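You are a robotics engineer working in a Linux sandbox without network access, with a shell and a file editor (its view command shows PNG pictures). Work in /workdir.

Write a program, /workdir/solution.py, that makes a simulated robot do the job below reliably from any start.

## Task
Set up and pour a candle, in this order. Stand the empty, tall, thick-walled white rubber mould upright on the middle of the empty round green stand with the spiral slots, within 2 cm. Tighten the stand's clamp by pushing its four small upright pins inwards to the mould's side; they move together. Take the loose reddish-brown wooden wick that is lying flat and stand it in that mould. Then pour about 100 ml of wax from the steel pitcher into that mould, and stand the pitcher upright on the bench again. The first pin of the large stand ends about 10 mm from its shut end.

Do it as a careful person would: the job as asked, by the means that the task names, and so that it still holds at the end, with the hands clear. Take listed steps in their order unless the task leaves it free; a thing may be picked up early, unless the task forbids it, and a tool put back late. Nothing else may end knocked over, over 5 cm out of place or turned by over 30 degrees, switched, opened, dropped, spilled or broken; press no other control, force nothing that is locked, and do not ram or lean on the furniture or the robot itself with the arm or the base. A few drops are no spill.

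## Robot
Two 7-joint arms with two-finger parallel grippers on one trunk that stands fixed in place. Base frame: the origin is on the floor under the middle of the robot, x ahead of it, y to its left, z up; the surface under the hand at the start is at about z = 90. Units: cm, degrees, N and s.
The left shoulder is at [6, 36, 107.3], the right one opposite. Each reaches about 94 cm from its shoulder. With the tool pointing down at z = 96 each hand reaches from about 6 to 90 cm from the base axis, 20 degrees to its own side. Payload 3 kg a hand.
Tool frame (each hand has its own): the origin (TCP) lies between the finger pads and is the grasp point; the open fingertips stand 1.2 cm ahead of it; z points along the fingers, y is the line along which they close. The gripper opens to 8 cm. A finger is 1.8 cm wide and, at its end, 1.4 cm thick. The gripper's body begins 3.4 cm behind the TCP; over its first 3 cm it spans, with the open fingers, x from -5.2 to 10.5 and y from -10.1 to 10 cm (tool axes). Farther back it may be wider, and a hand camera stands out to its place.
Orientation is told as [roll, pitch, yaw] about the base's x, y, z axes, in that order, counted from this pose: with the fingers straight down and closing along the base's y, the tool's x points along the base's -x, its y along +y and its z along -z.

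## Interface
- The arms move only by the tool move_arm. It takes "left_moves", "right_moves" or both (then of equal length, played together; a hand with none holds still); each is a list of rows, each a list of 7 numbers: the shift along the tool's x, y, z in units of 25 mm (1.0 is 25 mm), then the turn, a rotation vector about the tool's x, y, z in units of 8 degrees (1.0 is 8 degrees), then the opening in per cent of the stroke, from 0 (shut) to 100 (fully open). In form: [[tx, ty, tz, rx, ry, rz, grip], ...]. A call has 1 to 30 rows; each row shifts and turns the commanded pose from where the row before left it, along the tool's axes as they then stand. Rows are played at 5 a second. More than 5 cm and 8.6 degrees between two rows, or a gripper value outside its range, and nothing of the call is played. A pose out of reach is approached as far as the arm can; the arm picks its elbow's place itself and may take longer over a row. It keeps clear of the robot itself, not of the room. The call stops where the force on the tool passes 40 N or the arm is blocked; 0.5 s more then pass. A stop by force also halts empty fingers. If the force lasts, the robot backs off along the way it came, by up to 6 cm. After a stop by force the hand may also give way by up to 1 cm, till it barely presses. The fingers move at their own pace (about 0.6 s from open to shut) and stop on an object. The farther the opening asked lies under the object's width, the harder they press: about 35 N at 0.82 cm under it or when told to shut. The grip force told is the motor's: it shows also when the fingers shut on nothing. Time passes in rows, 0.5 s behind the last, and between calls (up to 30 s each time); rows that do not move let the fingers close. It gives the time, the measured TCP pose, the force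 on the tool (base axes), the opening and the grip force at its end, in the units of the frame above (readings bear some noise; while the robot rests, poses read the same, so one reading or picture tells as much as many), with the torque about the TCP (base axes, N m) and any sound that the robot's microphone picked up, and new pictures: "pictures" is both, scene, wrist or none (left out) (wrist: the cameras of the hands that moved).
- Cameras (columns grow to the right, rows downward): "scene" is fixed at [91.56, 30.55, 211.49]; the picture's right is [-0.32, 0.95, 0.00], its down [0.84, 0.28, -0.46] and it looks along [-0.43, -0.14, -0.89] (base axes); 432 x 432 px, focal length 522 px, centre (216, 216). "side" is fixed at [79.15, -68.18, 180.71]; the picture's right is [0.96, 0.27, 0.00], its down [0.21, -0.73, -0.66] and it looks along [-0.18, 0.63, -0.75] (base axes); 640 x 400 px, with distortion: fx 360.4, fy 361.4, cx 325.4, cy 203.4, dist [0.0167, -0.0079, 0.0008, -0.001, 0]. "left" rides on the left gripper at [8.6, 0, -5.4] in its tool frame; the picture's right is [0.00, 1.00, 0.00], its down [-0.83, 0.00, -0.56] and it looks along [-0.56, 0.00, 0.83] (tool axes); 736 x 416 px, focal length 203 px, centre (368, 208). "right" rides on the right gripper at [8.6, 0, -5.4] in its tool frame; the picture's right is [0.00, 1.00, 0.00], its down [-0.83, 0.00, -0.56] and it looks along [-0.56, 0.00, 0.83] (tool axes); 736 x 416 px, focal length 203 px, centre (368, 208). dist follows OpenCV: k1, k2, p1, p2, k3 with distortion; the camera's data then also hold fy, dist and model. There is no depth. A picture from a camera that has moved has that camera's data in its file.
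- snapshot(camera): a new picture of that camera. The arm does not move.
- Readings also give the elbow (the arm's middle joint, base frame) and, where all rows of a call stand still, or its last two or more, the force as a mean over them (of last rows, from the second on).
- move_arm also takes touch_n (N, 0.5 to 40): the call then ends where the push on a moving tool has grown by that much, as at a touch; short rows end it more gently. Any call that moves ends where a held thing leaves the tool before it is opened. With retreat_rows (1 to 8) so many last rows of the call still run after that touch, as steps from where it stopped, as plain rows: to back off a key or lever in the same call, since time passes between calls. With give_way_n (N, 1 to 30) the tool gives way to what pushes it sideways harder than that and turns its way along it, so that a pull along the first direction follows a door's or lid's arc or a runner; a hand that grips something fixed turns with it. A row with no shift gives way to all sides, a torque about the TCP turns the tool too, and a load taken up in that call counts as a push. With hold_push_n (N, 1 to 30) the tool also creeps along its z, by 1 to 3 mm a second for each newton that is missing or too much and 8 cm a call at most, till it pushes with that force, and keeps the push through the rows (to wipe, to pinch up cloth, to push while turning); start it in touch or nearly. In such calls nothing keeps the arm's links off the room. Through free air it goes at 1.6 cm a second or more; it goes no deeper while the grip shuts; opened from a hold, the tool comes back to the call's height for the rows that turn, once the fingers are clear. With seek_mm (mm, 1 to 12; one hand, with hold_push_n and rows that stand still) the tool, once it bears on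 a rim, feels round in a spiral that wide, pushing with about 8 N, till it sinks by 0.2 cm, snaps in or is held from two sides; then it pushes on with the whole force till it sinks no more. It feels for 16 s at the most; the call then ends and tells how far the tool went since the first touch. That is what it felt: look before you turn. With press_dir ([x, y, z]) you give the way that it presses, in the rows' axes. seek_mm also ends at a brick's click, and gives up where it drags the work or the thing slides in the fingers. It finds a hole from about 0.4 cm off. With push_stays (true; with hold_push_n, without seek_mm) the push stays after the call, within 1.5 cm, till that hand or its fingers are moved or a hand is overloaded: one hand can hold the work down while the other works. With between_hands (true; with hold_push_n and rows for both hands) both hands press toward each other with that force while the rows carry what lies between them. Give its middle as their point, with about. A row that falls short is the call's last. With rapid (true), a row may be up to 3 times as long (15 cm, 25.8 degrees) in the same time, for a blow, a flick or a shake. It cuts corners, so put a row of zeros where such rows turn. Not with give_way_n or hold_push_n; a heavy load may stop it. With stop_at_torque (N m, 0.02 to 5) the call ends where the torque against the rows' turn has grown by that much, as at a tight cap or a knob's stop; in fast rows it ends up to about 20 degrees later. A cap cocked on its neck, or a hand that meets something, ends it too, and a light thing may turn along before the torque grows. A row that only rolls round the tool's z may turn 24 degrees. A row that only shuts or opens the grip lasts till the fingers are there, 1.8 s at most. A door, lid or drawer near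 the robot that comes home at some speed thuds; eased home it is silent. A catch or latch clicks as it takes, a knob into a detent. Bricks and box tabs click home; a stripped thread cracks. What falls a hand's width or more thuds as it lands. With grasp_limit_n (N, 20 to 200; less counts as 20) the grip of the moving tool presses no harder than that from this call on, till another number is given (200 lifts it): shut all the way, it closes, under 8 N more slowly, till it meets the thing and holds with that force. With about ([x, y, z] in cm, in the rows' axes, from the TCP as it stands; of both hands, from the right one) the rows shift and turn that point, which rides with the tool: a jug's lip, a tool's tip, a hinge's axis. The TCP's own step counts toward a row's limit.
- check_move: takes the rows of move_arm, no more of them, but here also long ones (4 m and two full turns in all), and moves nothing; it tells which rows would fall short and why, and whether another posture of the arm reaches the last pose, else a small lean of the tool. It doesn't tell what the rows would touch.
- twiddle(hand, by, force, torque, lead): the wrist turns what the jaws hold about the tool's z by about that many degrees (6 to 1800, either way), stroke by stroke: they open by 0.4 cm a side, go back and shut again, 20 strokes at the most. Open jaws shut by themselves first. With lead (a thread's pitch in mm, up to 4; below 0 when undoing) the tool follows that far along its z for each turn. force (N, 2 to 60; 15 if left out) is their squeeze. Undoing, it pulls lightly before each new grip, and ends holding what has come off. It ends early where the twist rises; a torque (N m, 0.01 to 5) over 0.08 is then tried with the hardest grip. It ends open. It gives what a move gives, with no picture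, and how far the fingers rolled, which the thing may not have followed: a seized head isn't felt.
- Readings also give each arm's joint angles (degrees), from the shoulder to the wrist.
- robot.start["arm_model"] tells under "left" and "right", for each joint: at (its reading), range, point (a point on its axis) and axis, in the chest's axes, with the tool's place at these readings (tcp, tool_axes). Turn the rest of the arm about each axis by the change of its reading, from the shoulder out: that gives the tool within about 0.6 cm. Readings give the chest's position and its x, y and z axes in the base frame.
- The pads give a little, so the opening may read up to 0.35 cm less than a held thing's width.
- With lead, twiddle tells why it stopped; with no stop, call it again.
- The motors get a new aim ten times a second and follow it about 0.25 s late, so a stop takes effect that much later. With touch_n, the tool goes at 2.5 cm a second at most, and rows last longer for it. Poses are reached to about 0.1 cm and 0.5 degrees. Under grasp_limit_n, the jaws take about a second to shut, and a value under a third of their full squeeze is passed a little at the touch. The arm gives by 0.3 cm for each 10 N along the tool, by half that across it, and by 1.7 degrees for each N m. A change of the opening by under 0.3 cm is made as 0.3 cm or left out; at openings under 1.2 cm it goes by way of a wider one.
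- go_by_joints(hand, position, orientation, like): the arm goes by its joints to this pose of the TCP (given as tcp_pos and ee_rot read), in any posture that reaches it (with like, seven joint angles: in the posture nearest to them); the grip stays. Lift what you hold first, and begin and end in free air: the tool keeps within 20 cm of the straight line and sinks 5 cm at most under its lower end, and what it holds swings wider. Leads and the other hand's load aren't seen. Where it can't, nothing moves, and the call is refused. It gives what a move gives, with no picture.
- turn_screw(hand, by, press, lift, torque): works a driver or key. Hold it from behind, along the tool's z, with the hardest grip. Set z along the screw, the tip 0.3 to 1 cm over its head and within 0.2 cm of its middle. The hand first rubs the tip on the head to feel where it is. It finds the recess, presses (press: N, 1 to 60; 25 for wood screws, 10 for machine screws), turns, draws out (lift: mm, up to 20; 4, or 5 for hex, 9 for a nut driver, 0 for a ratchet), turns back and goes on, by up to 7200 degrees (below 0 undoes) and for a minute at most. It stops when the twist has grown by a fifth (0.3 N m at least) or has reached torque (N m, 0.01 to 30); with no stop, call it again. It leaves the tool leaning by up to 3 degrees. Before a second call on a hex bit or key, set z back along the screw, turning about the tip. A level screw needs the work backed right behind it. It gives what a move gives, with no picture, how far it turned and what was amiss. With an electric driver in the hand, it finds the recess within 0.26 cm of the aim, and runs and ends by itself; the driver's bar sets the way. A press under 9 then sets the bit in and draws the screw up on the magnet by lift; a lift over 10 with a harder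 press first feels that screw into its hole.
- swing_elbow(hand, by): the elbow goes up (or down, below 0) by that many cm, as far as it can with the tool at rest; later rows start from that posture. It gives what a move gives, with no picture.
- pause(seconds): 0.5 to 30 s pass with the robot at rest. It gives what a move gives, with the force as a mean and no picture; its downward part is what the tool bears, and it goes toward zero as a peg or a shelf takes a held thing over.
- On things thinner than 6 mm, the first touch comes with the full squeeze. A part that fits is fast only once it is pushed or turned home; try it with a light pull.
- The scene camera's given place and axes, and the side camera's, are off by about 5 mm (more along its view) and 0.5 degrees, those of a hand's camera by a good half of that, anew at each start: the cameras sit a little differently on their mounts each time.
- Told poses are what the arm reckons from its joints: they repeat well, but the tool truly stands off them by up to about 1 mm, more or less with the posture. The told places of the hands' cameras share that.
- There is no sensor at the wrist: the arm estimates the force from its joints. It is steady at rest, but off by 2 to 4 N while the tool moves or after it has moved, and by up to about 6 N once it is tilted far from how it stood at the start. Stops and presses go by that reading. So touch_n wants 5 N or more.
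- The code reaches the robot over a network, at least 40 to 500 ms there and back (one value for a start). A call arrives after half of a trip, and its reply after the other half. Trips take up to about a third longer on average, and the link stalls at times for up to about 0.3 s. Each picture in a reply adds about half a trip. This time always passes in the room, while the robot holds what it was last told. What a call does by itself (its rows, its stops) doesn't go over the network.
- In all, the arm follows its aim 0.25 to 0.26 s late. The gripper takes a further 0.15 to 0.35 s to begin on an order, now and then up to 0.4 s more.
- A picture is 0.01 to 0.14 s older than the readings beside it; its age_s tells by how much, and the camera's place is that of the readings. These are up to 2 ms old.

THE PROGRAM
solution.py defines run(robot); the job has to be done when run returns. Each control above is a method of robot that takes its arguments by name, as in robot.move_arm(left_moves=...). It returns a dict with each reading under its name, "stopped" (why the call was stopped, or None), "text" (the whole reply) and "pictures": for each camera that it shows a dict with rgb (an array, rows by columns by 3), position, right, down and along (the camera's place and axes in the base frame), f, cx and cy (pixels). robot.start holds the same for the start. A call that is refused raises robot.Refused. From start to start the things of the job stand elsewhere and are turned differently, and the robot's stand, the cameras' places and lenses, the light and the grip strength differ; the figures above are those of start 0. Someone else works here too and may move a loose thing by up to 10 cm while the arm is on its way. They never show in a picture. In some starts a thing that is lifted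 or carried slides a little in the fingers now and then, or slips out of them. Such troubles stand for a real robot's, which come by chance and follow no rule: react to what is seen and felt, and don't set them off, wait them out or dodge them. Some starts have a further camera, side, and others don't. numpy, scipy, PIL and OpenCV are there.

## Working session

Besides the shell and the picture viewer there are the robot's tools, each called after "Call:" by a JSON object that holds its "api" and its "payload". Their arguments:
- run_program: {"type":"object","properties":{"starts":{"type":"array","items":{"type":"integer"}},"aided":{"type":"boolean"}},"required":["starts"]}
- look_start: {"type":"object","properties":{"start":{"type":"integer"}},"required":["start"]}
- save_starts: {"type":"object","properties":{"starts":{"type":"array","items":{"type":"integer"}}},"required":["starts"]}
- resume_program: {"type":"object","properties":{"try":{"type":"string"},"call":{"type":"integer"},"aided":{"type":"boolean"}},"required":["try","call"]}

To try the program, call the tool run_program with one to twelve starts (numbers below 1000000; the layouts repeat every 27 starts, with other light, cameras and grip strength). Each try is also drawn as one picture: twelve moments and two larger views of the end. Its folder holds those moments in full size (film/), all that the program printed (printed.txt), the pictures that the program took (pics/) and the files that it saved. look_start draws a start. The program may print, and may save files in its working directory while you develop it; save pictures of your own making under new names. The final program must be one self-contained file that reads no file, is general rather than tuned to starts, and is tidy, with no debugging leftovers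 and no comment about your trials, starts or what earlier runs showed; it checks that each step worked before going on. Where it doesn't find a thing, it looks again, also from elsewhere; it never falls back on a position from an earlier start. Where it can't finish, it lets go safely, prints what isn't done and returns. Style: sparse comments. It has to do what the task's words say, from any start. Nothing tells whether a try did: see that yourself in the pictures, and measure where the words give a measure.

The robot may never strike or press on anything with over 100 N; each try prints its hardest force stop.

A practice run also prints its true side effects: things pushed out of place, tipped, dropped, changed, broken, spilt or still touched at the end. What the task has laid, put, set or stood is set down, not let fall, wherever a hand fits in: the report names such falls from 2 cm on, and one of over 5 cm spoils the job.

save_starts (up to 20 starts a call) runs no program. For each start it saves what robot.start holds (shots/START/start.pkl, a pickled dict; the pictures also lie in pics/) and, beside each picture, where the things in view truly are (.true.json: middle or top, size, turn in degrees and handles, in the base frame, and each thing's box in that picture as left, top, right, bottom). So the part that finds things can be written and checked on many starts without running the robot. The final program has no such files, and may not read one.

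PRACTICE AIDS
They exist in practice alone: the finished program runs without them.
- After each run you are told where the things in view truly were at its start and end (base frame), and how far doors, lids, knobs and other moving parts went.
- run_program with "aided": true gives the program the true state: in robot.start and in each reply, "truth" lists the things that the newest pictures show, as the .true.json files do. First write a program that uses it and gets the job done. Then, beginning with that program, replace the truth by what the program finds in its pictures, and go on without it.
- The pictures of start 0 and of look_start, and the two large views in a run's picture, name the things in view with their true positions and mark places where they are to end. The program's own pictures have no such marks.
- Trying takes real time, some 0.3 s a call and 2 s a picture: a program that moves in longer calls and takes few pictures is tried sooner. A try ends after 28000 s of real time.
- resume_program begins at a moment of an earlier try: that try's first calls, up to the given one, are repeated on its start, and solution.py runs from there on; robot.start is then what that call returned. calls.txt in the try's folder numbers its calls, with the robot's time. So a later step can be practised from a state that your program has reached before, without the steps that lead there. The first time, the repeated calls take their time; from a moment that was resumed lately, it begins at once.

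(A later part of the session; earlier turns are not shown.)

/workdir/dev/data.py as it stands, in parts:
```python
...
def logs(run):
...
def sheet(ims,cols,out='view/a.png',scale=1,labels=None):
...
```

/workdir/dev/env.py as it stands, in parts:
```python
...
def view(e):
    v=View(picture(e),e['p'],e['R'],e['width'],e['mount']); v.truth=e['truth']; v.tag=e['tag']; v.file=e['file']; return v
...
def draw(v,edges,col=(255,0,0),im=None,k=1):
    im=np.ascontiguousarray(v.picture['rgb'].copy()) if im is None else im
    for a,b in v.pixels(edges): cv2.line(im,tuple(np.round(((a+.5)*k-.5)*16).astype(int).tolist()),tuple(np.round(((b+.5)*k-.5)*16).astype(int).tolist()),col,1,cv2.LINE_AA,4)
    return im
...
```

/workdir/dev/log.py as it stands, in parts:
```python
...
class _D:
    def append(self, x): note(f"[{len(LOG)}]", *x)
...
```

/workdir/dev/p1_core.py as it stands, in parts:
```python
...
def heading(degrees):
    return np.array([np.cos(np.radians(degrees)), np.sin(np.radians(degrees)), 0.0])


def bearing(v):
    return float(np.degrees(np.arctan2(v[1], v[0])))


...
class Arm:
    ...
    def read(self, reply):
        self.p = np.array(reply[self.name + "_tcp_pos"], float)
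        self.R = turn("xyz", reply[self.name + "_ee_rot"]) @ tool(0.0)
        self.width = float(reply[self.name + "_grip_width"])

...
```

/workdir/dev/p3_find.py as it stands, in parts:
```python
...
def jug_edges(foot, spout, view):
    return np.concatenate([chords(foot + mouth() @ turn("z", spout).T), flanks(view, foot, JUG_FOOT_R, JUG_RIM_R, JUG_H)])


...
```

View /workdir/runs/020_start9/film.png

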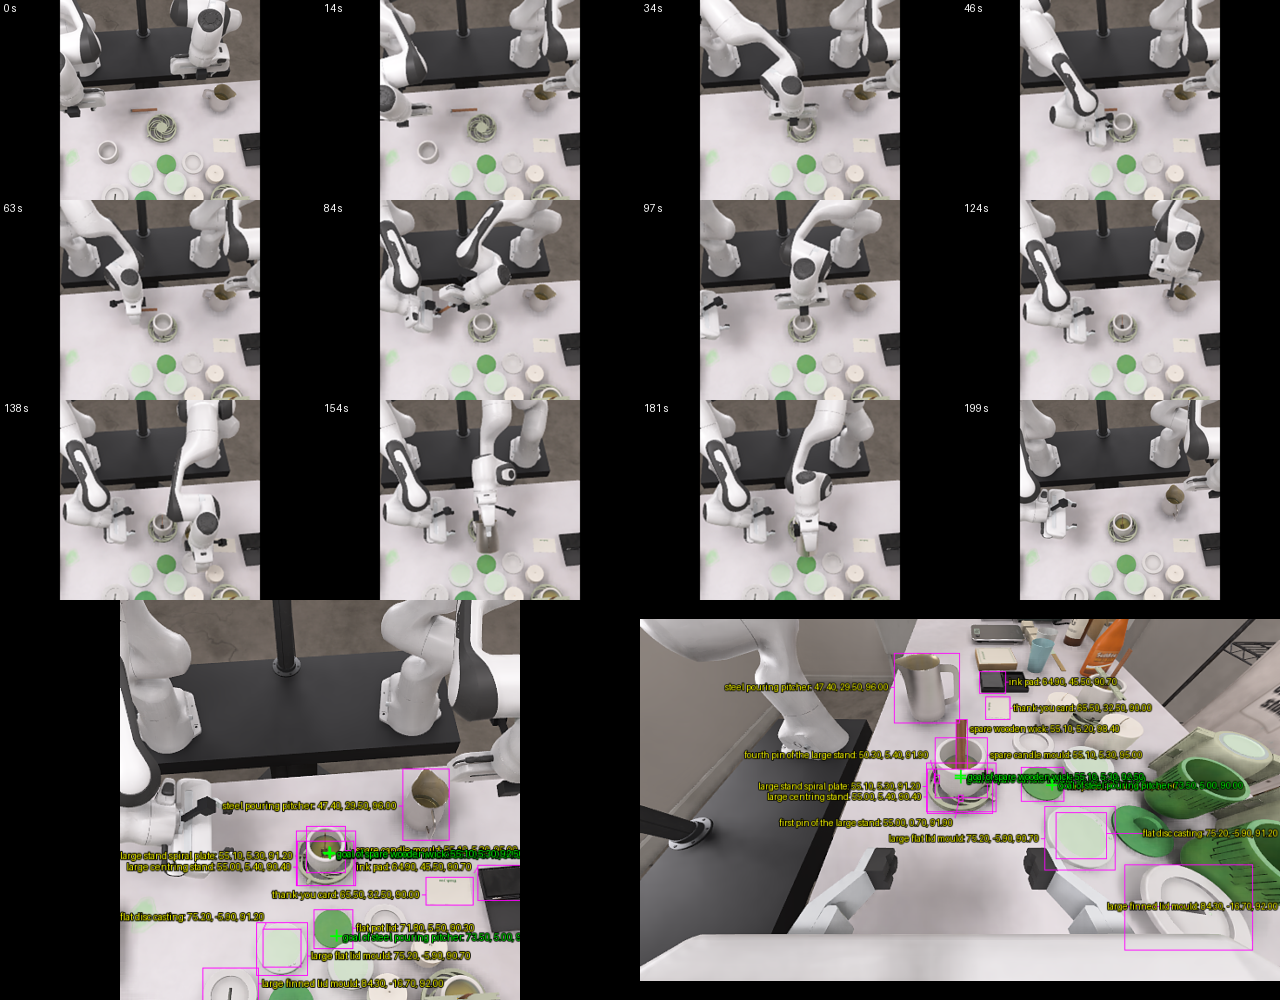

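Call:
{"api": "run_program", "payload": {"starts": [12,13,14,15,16,17,18,19]}}

```text
start 12: the program ran to its end; ended at 278 s after 197 calls; force stops 0; side effects: none; picture: runs/021_start12/film.png
truly, at the start (base frame, cm): spare candle mould middle [58.2, -10.6, 93.5], turned 90.0 degrees; large centring stand top [55.0, 5.0, 91.5], turned -95.0 degrees; first pin of the large stand middle [55.0, -0.6, 91.9], slid to -0.5 (shut -0.6, open 1.9); spare wooden wick middle [45.0, -2.6, 90.4], turned 0.0 degrees; steel pouring pitcher middle [50.6, 29.1, 96.0], turned 11.0 degrees; bench casting area top [73.5, 5.0, 90.0], turned -90.0 degrees; third pin of the large stand middle [55.0, 10.6, 91.9], slid to -0.5 (shut -0.6, open 1.9); second pin of the large stand middle [60.6, 5.0, 91.9], slid to -0.5 (shut -0.6, open 1.9); thank-you card middle [65.5, 32.5, 90.0], turned -96.0 degrees; small flat lid mould middle [72.3, 17.0, 90.5], turned -90.0 degrees; large stand spiral plate middle [55.0, 4.9, 91.2], turned to -14.0 degrees (shut -14.0, open 51.0); fourth pin of the large stand middle [49.4, 5.0, 91.9], slid to -0.5 (shut -0.6, open 1.9); small candle middle [78.8, 24.7, 93.3], turned 10.0 degrees; large centring stand middle [55.0, 5.0, 90.4], turned -90.0 degrees; vibrating plate middle [72.0, -51.0, 98.9], slid to 0.0 (shut -0.2, open 0.5); flat pot lid middle [71.8, 5.5, 90.3], turned -90.0 degrees
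truly, at the end (base frame, cm): spare candle mould middle [55.0, 5.4, 95.0], turned -155.0 degrees; large centring stand top [55.0, 5.4, 91.5], turned -69.0 degrees; first pin of the large stand middle [55.0, 0.7, 91.9], slid to 0.45 (shut -0.6, open 1.9); spare wooden wick middle [55.0, 5.6, 98.4], turned 0.0 degrees; steel pouring pitcher middle [52.5, 29.5, 96.0], turned -175.0 degrees; bench casting area top [73.5, 5.0, 90.0], turned -90.0 degrees; second pin of the large stand middle [59.7, 5.4, 91.9], slid to 0.45 (shut -0.6, open 1.9); fourth pin of the large stand middle [50.3, 5.4, 91.9], slid to 0.45 (shut -0.6, open 1.9); large stand spiral plate middle [55.1, 5.4, 91.2], turned to 12.4 degrees (shut -14.0, open 51.0); large centring stand middle [55.0, 5.4, 90.4], turned -90.0 degrees; flat disc casting middle [75.2, -5.9, 91.2], turned -90.0 degrees; large flat lid mould middle [75.2, -5.9, 90.7], turned -90.0 degrees; third pin of the large stand middle [55.0, 10.1, 91.9], slid to 0.45 (shut -0.6, open 1.9); flat pot lid middle [71.8, 5.5, 90.3], turned -90.0 degrees; ink pad middle [64.9, 45.5, 90.7], turned -90.0 degrees; thank-you card middle [65.5, 32.5, 90.0], turned -96.0 degrees
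truly, parts that move: first pin of the large stand slides from -6 (shut) to 19 (open) mm: -5 at the start, -5 to 4.5 on the way, 4.5 at the end; third pin of the large stand slides from -6 (shut) to 19 (open) mm: -5 at the start, -5 to 4.5 on the way, 4.5 at the end; second pin of the large stand slides from -6 (shut) to 19 (open) mm: -5 at the start, -5 to 4.5 on the way, 4.5 at the end; large stand spiral plate turns from -14 (shut) to 51 (open) degrees: -14 at the start, -14 to 12.5 on the way, 12.4 at the end; fourth pin of the large stand slides from -6 (shut) to 19 (open) mm: -5 at the start, -5 to 4.5 on the way, 4.5 at the end; vibrating plate slides from -2 (shut) to 5 (open) mm: 0 at the start, 0 to 0 on the way, 0 at the end; ink pad lid turns from 0 (shut) to 180 (open) degrees: 180 at the start, 180 to 180 on the way, 180 at the end; vibrator switch turns from 0 (shut) to 50 (open) degrees: -0 at the start, -0 to -0 on the way, -0 at the end
Trying again: the pitcher is not firmly in the hand
Trying again: the pitcher is not firmly in the hand
Done; about 98 ml poured.

start 13: the program ran to its end; ended at 214 s after 154 calls; force stops 0; side effects: none; picture: runs/021_start13/film.png
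truly, at the start (base frame, cm): spare candle mould middle [54.0, -12.0, 93.5], turned -90.0 degrees; large centring stand top [50.0, 10.0, 91.5], turned -95.0 degrees; first pin of the large stand middle [50.0, 4.3, 91.9], slid to -0.5 (shut -0.6, open 1.9); spare wooden wick middle [40.0, 2.4, 90.4], turned 0.0 degrees; steel pouring pitcher middle [43.5, 47.8, 96.0], turned 7.0 degrees; bench casting area top [68.5, 10.0, 90.0], turned -90.0 degrees; large finned lid mould middle [79.3, -11.7, 92.0], turned -98.0 degrees; flat disc casting middle [70.2, -0.9, 91.2], turned -90.0 degrees; third pin of the large stand middle [50.0, 15.6, 91.9], slid to -0.5 (shut -0.6, open 1.9); vibrating plate middle [67.0, -46.0, 98.9], slid to 0.0 (shut -0.2, open 0.5); large flat lid mould middle [70.2, -0.9, 90.7], turned -90.0 degrees; second pin of the large stand middle [55.6, 9.9, 91.9], slid to -0.5 (shut -0.6, open 1.9); large stand spiral plate middle [50.0, 9.9, 91.2], turned to -14.0 degrees (shut -14.0, open 51.0); small flat lid mould middle [67.3, 22.0, 90.5], turned -90.0 degrees; fourth pin of the large stand middle [44.4, 10.0, 91.9], slid to -0.5 (shut -0.6, open 1.9); small candle middle [73.8, 29.7, 93.3], turned 10.0 degrees
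truly, at the end (base frame, cm): spare candle mould middle [50.0, 10.5, 95.0], turned 23.0 degrees; large centring stand top [50.0, 10.5, 91.5], turned -70.0 degrees; first pin of the large stand middle [50.0, 5.8, 91.9], slid to 0.4 (shut -0.6, open 1.9); spare wooden wick middle [50.0, 10.7, 98.4], turned 0.0 degrees; steel pouring pitcher middle [47.0, 36.3, 96.0], turned -179.0 degrees; bench casting area top [68.5, 10.0, 90.0], turned -90.0 degrees; fourth pin of the large stand middle [45.3, 10.6, 91.9], slid to 0.4 (shut -0.6, open 1.9); second pin of the large stand middle [54.8, 10.5, 91.9], slid to 0.4 (shut -0.6, open 1.9); large stand spiral plate middle [50.1, 10.5, 91.2], turned to 11.0 degrees (shut -14.0, open 51.0); large centring stand middle [50.0, 10.5, 90.4], turned -90.0 degrees; flat disc casting middle [70.2, -0.9, 91.2], turned -90.0 degrees; large flat lid mould middle [70.2, -0.9, 90.7], turned -90.0 degrees; third pin of the large stand middle [50.0, 15.3, 91.9], slid to 0.4 (shut -0.6, open 1.9); flat pot lid middle [66.8, 10.5, 90.3], turned -90.0 degrees; ink pad middle [59.9, 50.5, 90.7], turned -90.0 degrees; thank-you card middle [60.5, 37.5, 90.0], turned -96.0 degrees
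truly, parts that move: first pin of the large stand slides from -6 (shut) to 19 (open) mm: -5 at the start, -5 to 4 on the way, 4 at the end; third pin of the large stand slides from -6 (shut) to 19 (open) mm: -5 at the start, -5 to 4 on the way, 4 at the end; vibrating plate slides from -2 (shut) to 5 (open) mm: 0 at the start, 0 to 0 on the way, 0 at the end; second pin of the large stand slides from -6 (shut) to 19 (open) mm: -5 at the start, -5 to 4 on the way, 4 at the end; large stand spiral plate turns from -14 (shut) to 51 (open) degrees: -14 at the start, -14 to 11.1 on the way, 11 at the end; fourth pin of the large stand slides from -6 (shut) to 19 (open) mm: -5 at the start, -5 to 4 on the way, 4 at the end; ink pad lid turns from 0 (shut) to 180 (open) degrees: 180 at the start, 180 to 180 on the way, 180 at the end; vibrator switch turns from 0 (shut) to 50 (open) degrees: -0 at the start, -0 to -0 on the way, -0 at the end
Done; about 98 ml poured.

start 14: the program ran to its end; ended at 207 s after 145 calls; force stops 0; side effects: none; picture: runs/021_start14/film.png
truly, at the start (base frame, cm): spare candle mould middle [65.0, -28.8, 93.5], turned -179.0 degrees; large centring stand top [55.0, 0.0, 91.5], turned -95.0 degrees; first pin of the large stand middle [55.0, -5.7, 91.9], slid to -0.5 (shut -0.6, open 1.9); spare wooden wick middle [45.0, -7.6, 90.4], turned 0.0 degrees; steel pouring pitcher middle [40.2, 31.4, 96.0], turned -5.0 degrees; bench casting area top [73.5, 0.0, 90.0], turned -90.0 degrees; third pin of the large stand middle [55.0, 5.6, 91.9], slid to -0.5 (shut -0.6, open 1.9); second pin of the large stand middle [60.6, -0.1, 91.9], slid to -0.5 (shut -0.6, open 1.9); small flat lid mould middle [72.3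, 12.0, 90.5], turned -90.0 degrees; small candle middle [78.8, 19.7, 93.3], turned 10.0 degrees; thank-you card middle [65.5, 27.5, 90.0], turned -96.0 degrees; large stand spiral plate middle [55.0, -0.1, 91.2], turned to -14.0 degrees (shut -14.0, open 51.0); large centring stand middle [55.0, 0.0, 90.4], turned -90.0 degrees; fourth pin of the large stand middle [49.4, 0.0, 91.9], slid to -0.5 (shut -0.6, open 1.9); flat pot lid middle [71.8, 0.5, 90.3], turned -90.0 degrees; knobbed disc casting middle [80.6, 3.2, 92.2], turned -66.0 degrees
truly, at the end (base frame, cm): spare candle mould middle [55.0, 0.6, 95.0], turned -66.0 degrees; large centring stand top [55.1, 0.6, 91.5], turned -70.0 degrees; first pin of the large stand middle [55.0, -4.1, 91.9], slid to 0.4 (shut -0.6, open 1.9); spare wooden wick middle [55.0, 0.8, 98.4], turned 0.0 degrees; steel pouring pitcher middle [45.7, 24.6, 96.0], turned 180.0 degrees; bench casting area top [73.5, 0.0, 90.0], turned -90.0 degrees; second pin of the large stand middle [59.8, 0.6, 91.9], slid to 0.4 (shut -0.6, open 1.9); large stand spiral plate middle [55.1, 0.6, 91.2], turned to 11.2 degrees (shut -14.0, open 51.0); large centring stand middle [55.1, 0.6, 90.4], turned -90.0 degrees; flat disc casting middle [75.2, -10.9, 91.2], turned -90.0 degrees; large flat lid mould middle [75.2, -10.9, 90.7], turned -90.0 degrees; third pin of the large stand middle [55.1, 5.3, 91.9], slid to 0.4 (shut -0.6, open 1.9); flat pot lid middle [71.8, 0.5, 90.3], turned -90.0 degrees; ink pad middle [64.9, 40.5, 90.7], turned -90.0 degrees; thank-you card middle [65.5, 27.5, 90.0], turned -96.0 degrees; large finned lid mould middle [84.3, -21.7, 92.0], turned -98.0 degrees
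truly, parts that move: first pin of the large stand slides from -6 (shut) to 19 (open) mm: -5 at the start, -5 to 4.1 on the way, 4 at the end; third pin of the large stand slides from -6 (shut) to 19 (open) mm: -5 at the start, -5 to 4.1 on the way, 4 at the end; second pin of the large stand slides from -6 (shut) to 19 (open) mm: -5 at the start, -5 to 4.1 on the way, 4 at the end; large stand spiral plate turns from -14 (shut) to 51 (open) degrees: -14 at the start, -14 to 11.3 on the way, 11.2 at the end; fourth pin of the large stand slides from -6 (shut) to 19 (open) mm: -5 at the start, -5 to 4.1 on the way, 4 at the end; ink pad lid turns from 0 (shut) to 180 (open) degrees: 180 at the start, 180 to 180 on the way, 180 at the end; vibrating plate slides from -2 (shut) to 5 (open) mm: 0 at the start, 0 to 0 on the way, 0 at the end; vibrator switch turns from 0 (shut) to 50 (open) degrees: -0 at the start, -0 to -0 on the way, -0 at the end
Done; about 101 ml poured.

start 15: the program ran to its end; ended at 201 s after 159 calls; force stops 0; side effects: none; picture: runs/021_start15/film.png
truly, at the start (base frame, cm): spare candle mould middle [63.1, -21.4, 93.5], turned -89.0 degrees; large centring stand top [55.0, 5.0, 91.5], turned -95.0 degrees; first pin of the large stand middle [55.0, -0.7, 91.9], slid to -0.5 (shut -0.6, open 1.9); spare wooden wick middle [45.0, -2.6, 90.4], turned 0.0 degrees; steel pouring pitcher middle [40.3, 43.3, 96.0], turned -158.0 degrees; bench casting area top [73.5, 5.0, 90.0], turned -90.0 degrees; thank-you card middle [65.5, 32.5, 90.0], turned -96.0 degrees; small candle middle [78.8, 24.7, 93.3], turned 10.0 degrees; small flat lid mould middle [72.3, 17.0, 90.5], turned -90.0 degrees; third pin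 of the large stand middle [55.0, 10.6, 91.9], slid to -0.5 (shut -0.6, open 1.9); wick bar middle [89.5, 28.4, 98.7], turned -91.0 degrees; ink pad middle [64.9, 45.5, 90.7], turned -90.0 degrees; wooden wick middle [89.5, 28.4, 98.4], turned -91.0 degrees; second pin of the large stand middle [60.6, 4.9, 91.9], slid to -0.5 (shut -0.6, open 1.9); ink pad lid middle [72.2, 45.5, 90.3], turned to 180.0 degrees (shut 0.0, open 180.0); small candle mould middle [89.4, 28.7, 95.0], turned -104.0 degrees
truly, at the end (base frame, cm): spare candle mould middle [55.0, 5.4, 95.0], turned 26.0 degrees; large centring stand top [55.0, 5.4, 91.5], turned -69.0 degrees; first pin of the large stand middle [55.0, 0.7, 91.9], slid to 0.46 (shut -0.6, open 1.9); spare wooden wick middle [55.0, 5.3, 98.4], turned 0.0 degrees; steel pouring pitcher middle [46.5, 29.3, 96.0], turned -179.0 degrees; bench casting area top [73.5, 5.0, 90.0], turned -90.0 degrees; second pin of the large stand middle [59.7, 5.3, 91.9], slid to 0.46 (shut -0.6, open 1.9); fourth pin of the large stand middle [50.4, 5.4, 91.9], slid to 0.46 (shut -0.6, open 1.9); large stand spiral plate middle [55.1, 5.3, 91.2], turned to 12.8 degrees (shut -14.0, open 51.0); large centring stand middle [55.0, 5.4, 90.4], turned -90.0 degrees; flat disc casting middle [75.2, -5.9, 91.2], turned -90.0 degrees; large flat lid mould middle [75.2, -5.9, 90.7], turned -90.0 degrees; third pin of the large stand middle [55.1, 10.0, 91.9], slid to 0.46 (shut -0.6, open 1.9); flat pot lid middle [71.8, 5.5, 90.3], turned -90.0 degrees; ink pad middle [64.9, 45.5, 90.7], turned -90.0 degrees; thank-you card middle [65.5, 32.5, 90.0], turned -96.0 degrees
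truly, parts that move: first pin of the large stand slides from -6 (shut) to 19 (open) mm: -5 at the start, -5 to 4.6 on the way, 4.6 at the end; third pin of the large stand slides from -6 (shut) to 19 (open) mm: -5 at the start, -5 to 4.6 on the way, 4.6 at the end; second pin of the large stand slides from -6 (shut) to 19 (open) mm: -5 at the start, -5 to 4.6 on the way, 4.6 at the end; ink pad lid turns from 0 (shut) to 180 (open) degrees: 180 at the start, 180 to 180 on the way, 180 at the end; fourth pin of the large stand slides from -6 (shut) to 19 (open) mm: -5 at the start, -5 to 4.6 on the way, 4.6 at the end; large stand spiral plate turns from -14 (shut) to 51 (open) degrees: -14 at the start, -14 to 12.8 on the way, 12.8 at the end; vibrating plate slides from -2 (shut) to 5 (open) mm: 0 at the start, 0 to 0 on the way, 0 at the end; vibrator switch turns from 0 (shut) to 50 (open) degrees: -0 at the start, -0 to -0 on the way, -0 at the end
Done; about 100 ml poured.

start 16: the program ran to its end; ended at 219 s after 160 calls; force stops 0; side effects: none; picture: runs/021_start16/film.png
truly, at the start (base frame, cm): spare candle mould middle [65.8, -28.3, 93.5], turned -178.0 degrees; large centring stand top [60.0, 5.0, 91.5], turned -95.0 degrees; first pin of the large stand middle [60.0, -0.7, 91.9], slid to -0.5 (shut -0.6, open 1.9); spare wooden wick middle [50.0, -2.6, 90.4], turned 0.0 degrees; steel pouring pitcher middle [44.8, 40.7, 96.0], turned 25.0 degrees; bench casting area top [78.5, 5.0, 90.0], turned -90.0 degrees; third pin of the large stand middle [60.0, 10.6, 91.9], slid to -0.5 (shut -0.6, open 1.9); vibrating plate middle [77.0, -51.0, 98.9], slid to 0.0 (shut -0.2, open 0.5); fourth pin of the large stand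 middle [54.4, 5.0, 91.9], slid to -0.5 (shut -0.6, open 1.9); thank-you card middle [70.5, 32.5, 90.0], turned -96.0 degrees; large stand spiral plate middle [60.0, 4.9, 91.2], turned to -14.0 degrees (shut -14.0, open 51.0); second pin of the large stand middle [65.6, 4.9, 91.9], slid to -0.5 (shut -0.6, open 1.9); large centring stand middle [60.0, 5.0, 90.4], turned -90.0 degrees; vibrator switch middle [67.5, -52.0, 92.9], turned to -0.0 degrees (shut 0.0, open 50.0); small flat lid mould middle [77.3, 17.0, 90.5], turned -90.0 degrees; vibrating table middle [77.0, -51.0, 93.5], turned -90.0 degrees
truly, at the end (base frame, cm): spare candle mould middle [60.0, 5.5, 95.0], turned -68.0 degrees; large centring stand top [60.1, 5.5, 91.5], turned -72.0 degrees; first pin of the large stand middle [60.1, 0.7, 91.9], slid to 0.34 (shut -0.6, open 1.9); spare wooden wick middle [59.9, 5.4, 98.4], turned 0.0 degrees; steel pouring pitcher middle [51.8, 29.6, 96.0], turned 180.0 degrees; bench casting area top [78.5, 5.0, 90.0], turned -90.0 degrees; second pin of the large stand middle [64.9, 5.5, 91.9], slid to 0.34 (shut -0.6, open 1.9); fourth pin of the large stand middle [55.3, 5.6, 91.9], slid to 0.34 (shut -0.6, open 1.9); large stand spiral plate middle [60.2, 5.5, 91.2], turned to 9.5 degrees (shut -14.0, open 51.0); large centring stand middle [60.1, 5.5, 90.4], turned -90.0 degrees; flat disc casting middle [80.2, -5.9, 91.2], turned -90.0 degrees; large flat lid mould middle [80.2, -5.9, 90.7], turned -90.0 degrees; third pin of the large stand middle [60.2, 10.3, 91.9], slid to 0.34 (shut -0.6, open 1.9); flat pot lid middle [76.8, 5.5, 90.3], turned -90.0 degrees; ink pad middle [69.9, 45.5, 90.7], turned -90.0 degrees; thank-you card middle [70.5, 32.5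, 90.0], turned -96.0 degrees
truly, parts that move: first pin of the large stand slides from -6 (shut) to 19 (open) mm: -5 at the start, -5 to 3.4 on the way, 3.4 at the end; third pin of the large stand slides from -6 (shut) to 19 (open) mm: -5 at the start, -5 to 3.4 on the way, 3.4 at the end; vibrating plate slides from -2 (shut) to 5 (open) mm: 0 at the start, 0 to 0 on the way, 0 at the end; fourth pin of the large stand slides from -6 (shut) to 19 (open) mm: -5 at the start, -5 to 3.4 on the way, 3.4 at the end; large stand spiral plate turns from -14 (shut) to 51 (open) degrees: -14 at the start, -14 to 9.5 on the way, 9.5 at the end; second pin of the large stand slides from -6 (shut) to 19 (open) mm: -5 at the start, -5 to 3.4 on the way, 3.4 at the end; vibrator switch turns from 0 (shut) to 50 (open) degrees: -0 at the start, -0 to -0 on the way, -0 at the end; ink pad lid turns from 0 (shut) to 180 (open) degrees: 180 at the start, 180 to 180 on the way, 180 at the end
Done; about 101 ml poured.

start 17: the program ran to its end; ended at 226 s after 148 calls; force stops 0; side effects: none; picture: runs/021_start17/film.png
truly, at the start (base frame, cm): spare candle mould middle [52.6, -21.2, 93.5], turned -5.0 degrees; large centring stand top [50.0, 0.0, 91.5], turned -95.0 degrees; first pin of the large stand middle [50.0, -5.6, 91.9], slid to -0.5 (shut -0.6, open 1.9); spare wooden wick middle [40.0, -7.6, 90.4], turned 0.0 degrees; steel pouring pitcher middle [41.1, 30.3, 96.0], turned -162.0 degrees; bench casting area top [68.5, 0.0, 90.0], turned -90.0 degrees; third pin of the large stand middle [50.0, 5.6, 91.9], slid to -0.5 (shut -0.6, open 1.9); small candle middle [73.8, 19.7, 93.3], turned 10.0 degrees; thank-you card middle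 [60.5, 27.5, 90.0], turned -96.0 degrees; small flat lid mould middle [67.3, 12.0, 90.5], turned -90.0 degrees; second pin of the large stand middle [55.6, 0.0, 91.9], slid to -0.5 (shut -0.6, open 1.9); large stand spiral plate middle [50.0, -0.1, 91.2], turned to -14.0 degrees (shut -14.0, open 51.0); vibrating plate middle [67.0, -56.0, 98.9], slid to 0.0 (shut -0.2, open 0.5); wick bar middle [84.5, 23.4, 98.7], turned -91.0 degrees; large finned lid mould middle [79.3, -21.7, 92.0], turned -98.0 degrees; flat disc casting middle [70.2, -10.9, 91.2], turned -90.0 degrees
truly, at the end (base frame, cm): spare candle mould middle [50.0, 0.4, 95.0], turned 111.0 degrees; large centring stand top [50.0, 0.4, 91.5], turned -69.0 degrees; first pin of the large stand middle [50.0, -4.3, 91.9], slid to 0.43 (shut -0.6, open 1.9); spare wooden wick middle [50.0, 0.4, 98.4], turned 0.0 degrees; steel pouring pitcher middle [42.8, 25.1, 96.0], turned -179.0 degrees; bench casting area top [68.5, 0.0, 90.0], turned -90.0 degrees; second pin of the large stand middle [54.7, 0.4, 91.9], slid to 0.43 (shut -0.6, open 1.9); fourth pin of the large stand middle [45.3, 0.4, 91.9], slid to 0.43 (shut -0.6, open 1.9); large stand spiral plate middle [50.0, 0.4, 91.2], turned to 11.9 degrees (shut -14.0, open 51.0); large centring stand middle [50.0, 0.4, 90.4], turned -90.0 degrees; flat disc casting middle [70.2, -10.9, 91.2], turned -90.0 degrees; large flat lid mould middle [70.2, -10.9, 90.7], turned -90.0 degrees; third pin of the large stand middle [50.0, 5.1, 91.9], slid to 0.43 (shut -0.6, open 1.9); flat pot lid middle [66.8, 0.5, 90.3], turned -90.0 degrees; ink pad middle [59.9, 40.5, 90.7], turned -90.0 degrees; thank-you card middle [60.5, 27.5, 90.0], turned -96.0 degrees
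truly, parts that move: first pin of the large stand slides from -6 (shut) to 19 (open) mm: -5 at the start, -5 to 4.3 on the way, 4.3 at the end; third pin of the large stand slides from -6 (shut) to 19 (open) mm: -5 at the start, -5 to 4.3 on the way, 4.3 at the end; second pin of the large stand slides from -6 (shut) to 19 (open) mm: -5 at the start, -5 to 4.3 on the way, 4.3 at the end; large stand spiral plate turns from -14 (shut) to 51 (open) degrees: -14 at the start, -14 to 11.9 on the way, 11.9 at the end; vibrating plate slides from -2 (shut) to 5 (open) mm: 0 at the start, 0 to 0 on the way, 0 at the end; ink pad lid turns from 0 (shut) to 180 (open) degrees: 180 at the start, 180 to 180 on the way, 180 at the end; fourth pin of the large stand slides from -6 (shut) to 19 (open) mm: -5 at the start, -5 to 4.3 on the way, 4.3 at the end; vibrator switch turns from 0 (shut) to 50 (open) degrees: -0 at the start, -0 to -0 on the way, -0 at the end
Done; about 100 ml poured.

start 18: the program ran to its end; ended at 213 s after 158 calls; force stops 0; side effects: none; picture: runs/021_start18/film.png
truly, at the start (base frame, cm): spare candle mould middle [60.0, -19.5, 93.5], turned -84.0 degrees; large centring stand top [55.0, 10.0, 91.5], turned -95.0 degrees; first pin of the large stand middle [55.0, 4.3, 91.9], slid to -0.5 (shut -0.6, open 1.9); spare wooden wick middle [45.0, 2.4, 90.4], turned 0.0 degrees; steel pouring pitcher middle [45.0, 30.4, 96.0], turned 118.0 degrees; bench casting area top [73.5, 10.0, 90.0], turned -90.0 degrees; third pin of the large stand middle [55.0, 15.6, 91.9], slid to -0.5 (shut -0.6, open 1.9); fourth pin of the large stand middle [49.4, 10.0, 91.9], slid to -0.5 (shut -0.6, open 1.9); vibrator switch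 middle [62.5, -47.0, 92.9], turned to -0.0 degrees (shut 0.0, open 50.0); large stand spiral plate middle [55.0, 9.9, 91.2], turned to -14.0 degrees (shut -14.0, open 51.0); second pin of the large stand middle [60.6, 9.9, 91.9], slid to -0.5 (shut -0.6, open 1.9); vibrating plate middle [72.0, -46.0, 98.9], slid to 0.0 (shut -0.2, open 0.5); large centring stand middle [55.0, 10.0, 90.4], turned -90.0 degrees; thank-you card middle [65.5, 37.5, 90.0], turned -96.0 degrees; vibration dial middle [62.7, -52.2, 93.4], turned to 0.0 degrees (shut 0.0, open 120.0); small flat lid mould middle [72.3, 22.0, 90.5], turned -90.0 degrees
truly, at the end (base frame, cm): spare candle mould middle [55.0, 10.4, 95.0], turned 30.0 degrees; large centring stand top [55.0, 10.4, 91.5], turned -69.0 degrees; first pin of the large stand middle [55.0, 5.7, 91.9], slid to 0.46 (shut -0.6, open 1.9); spare wooden wick middle [55.1, 10.2, 98.4], turned 0.0 degrees; steel pouring pitcher middle [45.5, 31.4, 96.0], turned -179.0 degrees; bench casting area top [73.5, 10.0, 90.0], turned -90.0 degrees; second pin of the large stand middle [59.7, 10.4, 91.9], slid to 0.46 (shut -0.6, open 1.9); fourth pin of the large stand middle [50.3, 10.4, 91.9], slid to 0.46 (shut -0.6, open 1.9); large stand spiral plate middle [55.1, 10.3, 91.2], turned to 12.7 degrees (shut -14.0, open 51.0); large centring stand middle [55.0, 10.4, 90.4], turned -90.0 degrees; flat disc casting middle [75.2, -0.9, 91.2], turned -90.0 degrees; large flat lid mould middle [75.2, -0.9, 90.7], turned -90.0 degrees; third pin of the large stand middle [55.0, 15.1, 91.9], slid to 0.46 (shut -0.6, open 1.9); flat pot lid middle [71.8, 10.5, 90.3], turned -90.0 degrees; ink pad middle [64.9, 50.5, 90.7], turned -90.0 degrees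; thank-you card middle [65.5, 37.5, 90.0], turned -96.0 degrees
truly, parts that move: first pin of the large stand slides from -6 (shut) to 19 (open) mm: -5 at the start, -5 to 4.6 on the way, 4.6 at the end; third pin of the large stand slides from -6 (shut) to 19 (open) mm: -5 at the start, -5 to 4.6 on the way, 4.6 at the end; fourth pin of the large stand slides from -6 (shut) to 19 (open) mm: -5 at the start, -5 to 4.6 on the way, 4.6 at the end; vibrator switch turns from 0 (shut) to 50 (open) degrees: -0 at the start, -0 to -0 on the way, -0 at the end; large stand spiral plate turns from -14 (shut) to 51 (open) degrees: -14 at the start, -14 to 12.7 on the way, 12.7 at the end; second pin of the large stand slides from -6 (shut) to 19 (open) mm: -5 at the start, -5 to 4.6 on the way, 4.6 at the end; vibrating plate slides from -2 (shut) to 5 (open) mm: 0 at the start, 0 to 0 on the way, 0 at the end; vibration dial turns from 0 (shut) to 120 (open) degrees: 0 at the start, 0 to 0 on the way, 0 at the end
Done; about 101 ml poured.

start 19: the program ran to its end; ended at 228 s after 166 calls; force stops 0; side effects: none; picture: runs/021_start19/film.png
truly, at the start (base frame, cm): spare candle mould middle [69.8, -26.0, 93.5], turned 178.0 degrees; large centring stand top [55.0, 0.0, 91.5], turned -95.0 degrees; first pin of the large stand middle [55.0, -5.7, 91.9], slid to -0.5 (shut -0.6, open 1.9); spare wooden wick middle [45.0, -7.6, 90.4], turned 0.0 degrees; steel pouring pitcher middle [43.1, 29.4, 96.0], turned 177.0 degrees; bench casting area top [73.5, 0.0, 90.0], turned -90.0 degrees; small candle middle [78.8, 19.7, 93.3], turned 10.0 degrees; small flat lid mould middle [72.3, 12.0, 90.5], turned -90.0 degrees; third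 pin of the large stand middle [55.0, 5.6, 91.9], slid to -0.5 (shut -0.6, open 1.9); second pin of the large stand middle [60.6, -0.1, 91.9], slid to -0.5 (shut -0.6, open 1.9); thank-you card middle [65.5, 27.5, 90.0], turned -96.0 degrees; wick bar middle [89.5, 23.4, 98.7], turned -91.0 degrees; knobbed disc casting middle [80.6, 3.2, 92.2], turned -66.0 degrees; flat pot lid middle [71.8, 0.5, 90.3], turned -90.0 degrees; large stand spiral plate middle [55.0, -0.1, 91.2], turned to -14.0 degrees (shut -14.0, open 51.0); small finned lid mould middle [80.6, 3.2, 91.7], turned -66.0 degrees
truly, at the end (base frame, cm): spare candle mould middle [55.0, 0.6, 95.0], turned -69.0 degrees; large centring stand top [55.1, 0.6, 91.5], turned -71.0 degrees; first pin of the large stand middle [55.1, -4.1, 91.9], slid to 0.38 (shut -0.6, open 1.9); spare wooden wick middle [55.1, 0.7, 98.4], turned 0.0 degrees; steel pouring pitcher middle [46.6, 24.7, 96.0], turned 179.0 degrees; bench casting area top [73.5, 0.0, 90.0], turned -90.0 degrees; second pin of the large stand middle [59.8, 0.6, 91.9], slid to 0.38 (shut -0.6, open 1.9); fourth pin of the large stand middle [50.3, 0.6, 91.9], slid to 0.38 (shut -0.6, open 1.9); large stand spiral plate middle [55.1, 0.6, 91.2], turned to 10.5 degrees (shut -14.0, open 51.0); large centring stand middle [55.1, 0.6, 90.4], turned -90.0 degrees; flat disc casting middle [75.2, -10.9, 91.2], turned -90.0 degrees; large flat lid mould middle [75.2, -10.9, 90.7], turned -90.0 degrees; third pin of the large stand middle [55.1, 5.4, 91.9], slid to 0.38 (shut -0.6, open 1.9); flat pot lid middle [71.8, 0.5, 90.3], turned -90.0 degrees; ink pad middle [64.9, 40.5, 90.7], turned -90.0 degrees; thank-you card middle [65.5, 27.5, 90.0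], turned -96.0 degrees
truly, parts that move: first pin of the large stand slides from -6 (shut) to 19 (open) mm: -5 at the start, -5 to 3.8 on the way, 3.8 at the end; third pin of the large stand slides from -6 (shut) to 19 (open) mm: -5 at the start, -5 to 3.8 on the way, 3.8 at the end; second pin of the large stand slides from -6 (shut) to 19 (open) mm: -5 at the start, -5 to 3.8 on the way, 3.8 at the end; large stand spiral plate turns from -14 (shut) to 51 (open) degrees: -14 at the start, -14 to 10.5 on the way, 10.5 at the end; ink pad lid turns from 0 (shut) to 180 (open) degrees: 180 at the start, 180 to 180 on the way, 180 at the end; vibrating plate slides from -2 (shut) to 5 (open) mm: 0 at the start, 0 to 0 on the way, 0 at the end; fourth pin of the large stand slides from -6 (shut) to 19 (open) mm: -5 at the start, -5 to 3.8 on the way, 3.8 at the end; vibrator switch turns from 0 (shut) to 50 (open) degrees: -0 at the start, -0 to -0 on the way, -0 at the end
Trying again: the pitcher is not firmly in the hand
Done; about 97 ml poured.
```

```bash
cd /workdir; for s in 12 19; do echo == $s; grep -v "wax [0-9]" runs/021_start$s/dev.txt | sed -n '/ mould .*0\.[0-9]*)\]$/h; /jug/,$p' | awk '/track/{t++} t>=3' | cut -c1-110; done; echo; grep -h "pin gap\|offset" runs/021_start16/dev.txt runs/021_start19/dev.txt runs/021_start18/dev.txt; grep -h NEAR runs/021*/dev.txt; python3 - <<'E'
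exec(open('/workdir/dev/env.py').read())
ims=[];lab=[]
for s in (12,19):
    L=logs(f'/workdir/runs/021_start{s}')
    for i,e in enumerate(L):
        if e['tag'].startswith('jug_slide'):
            v=view(e); psi=bearing(v.R[:,1])-180; nom=v.p+6.25*heading(psi)-[0,0,9.1]
            ims.append(draw(v,jug_edges(nom,psi,v))); lab.append(f'{s} [{i+1}] w={e["width"]}')
sheet(ims[:9],3,'/workdir/view/a.png',0.7,lab)
E
```

```text
== 12
[25] track [-0.0, 0.04, -0.03, -0.47, 0.12, -1.62] 0.55
[26] mould [([55.0, 5.5, 91.5], 0.52)]
[27] jug [51.74, 29.27, 11.37] 0.94
[28] jug [51.77, 29.29, 10.63] 0.92
[29] held [0.04, -0.03, -0.08] 0.42
[30] jug [51.6, 29.59, 304.58] 0.85
[31] jug [51.6, 29.6, 304.58] 0.85
[32] held [0.24, -0.03, -0.08] 0.44
[33] held [0.1, -0.15, -2.98] 0.28
PRINT Trying again: the pitcher is not firmly in the hand
[34] mould [([55.0, 5.5, 91.5], 0.51)]
[35] jug [51.07, 29.34, 179.96] 0.94
[36] jug [51.08, 29.39, 179.37] 0.95
[37] held [-0.2, -0.24, -0.21] 0.45
[38] held [0.17, 0.05, -2.7] 0.25
PRINT Trying again: the pitcher is not firmly in the hand
[39] mould [([55.0, 5.5, 91.5], 0.52)]
[40] jug [50.93, 29.31, 179.84] 0.94
[41] jug [50.94, 29.38, 179.05] 0.95
[42] held [-0.18, -0.26, -0.16] 0.47
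[43] held [-0.21, -0.1, -0.1] 0.29
[44] held [0.25, -0.03, -0.47] 0.52
[67] wax at rest 98
[68] jug [51.38, 29.39, 184.96] 0.95
[69] track [0.1, -0.13, 0.0, -1.51, -0.4, 0.11] 0.78
PRINT Done; about 98 ml poured.
== 19
[22] track [-0.07, -0.13, -0.02, -0.92, 0.77, 1.46] 0.55
[23] mould [([55.0, 0.7, 91.5], 0.53)]
[24] jug [41.86, 29.49, 177.6] 0.93
[25] jug [41.83, 29.51, 178.63] 0.92
[26] held [0.11, 0.03, 0.0] 0.56
[27] held [-0.09, -0.22, -0.12] 0.46
[28] held [0.16, -0.01, 0.11] 0.13
PRINT Trying again: the pitcher is not firmly in the hand
[29] mould [([55.0, 0.7, 91.5], 0.54)]
[30] jug [45.01, 24.9, 179.75] 0.94
[31] jug [44.91, 24.94, 180.97] 0.93
[32] held [-0.14, -0.13, -0.08] 0.54
[33] held [-0.05, -0.08, 0.19] 0.27
[34] held [0.26, 0.03, -0.25] 0.54
[60] wax at rest 97
[61] jug [45.45, 24.65, 177.76] 0.92
[62] track [0.13, -0.02, 0.0, -0.83, -0.65, 1.4] 0.78
PRINT Done; about 97 ml poured.

[15] offset [-0.13, -0.01, 0.0]
[16] pin gap 0.9 [-0.14, -0.06, 0.0]
[17] pin gap 0.08 [-0.1, -0.14, 0.0]
[12] offset [-0.06, -0.04, 0.0]
[13] pin gap 0.93 [-0.06, -0.07, 0.0]
[14] pin gap 0.03 [-0.02, -0.07, 0.0]
[13] offset [-0.04, -0.04, 0.0]
[14] pin gap 0.93 [-0.0, -0.09, 0.0]
[15] pin gap -0.05 [0.03, -0.08, 0.0]
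```

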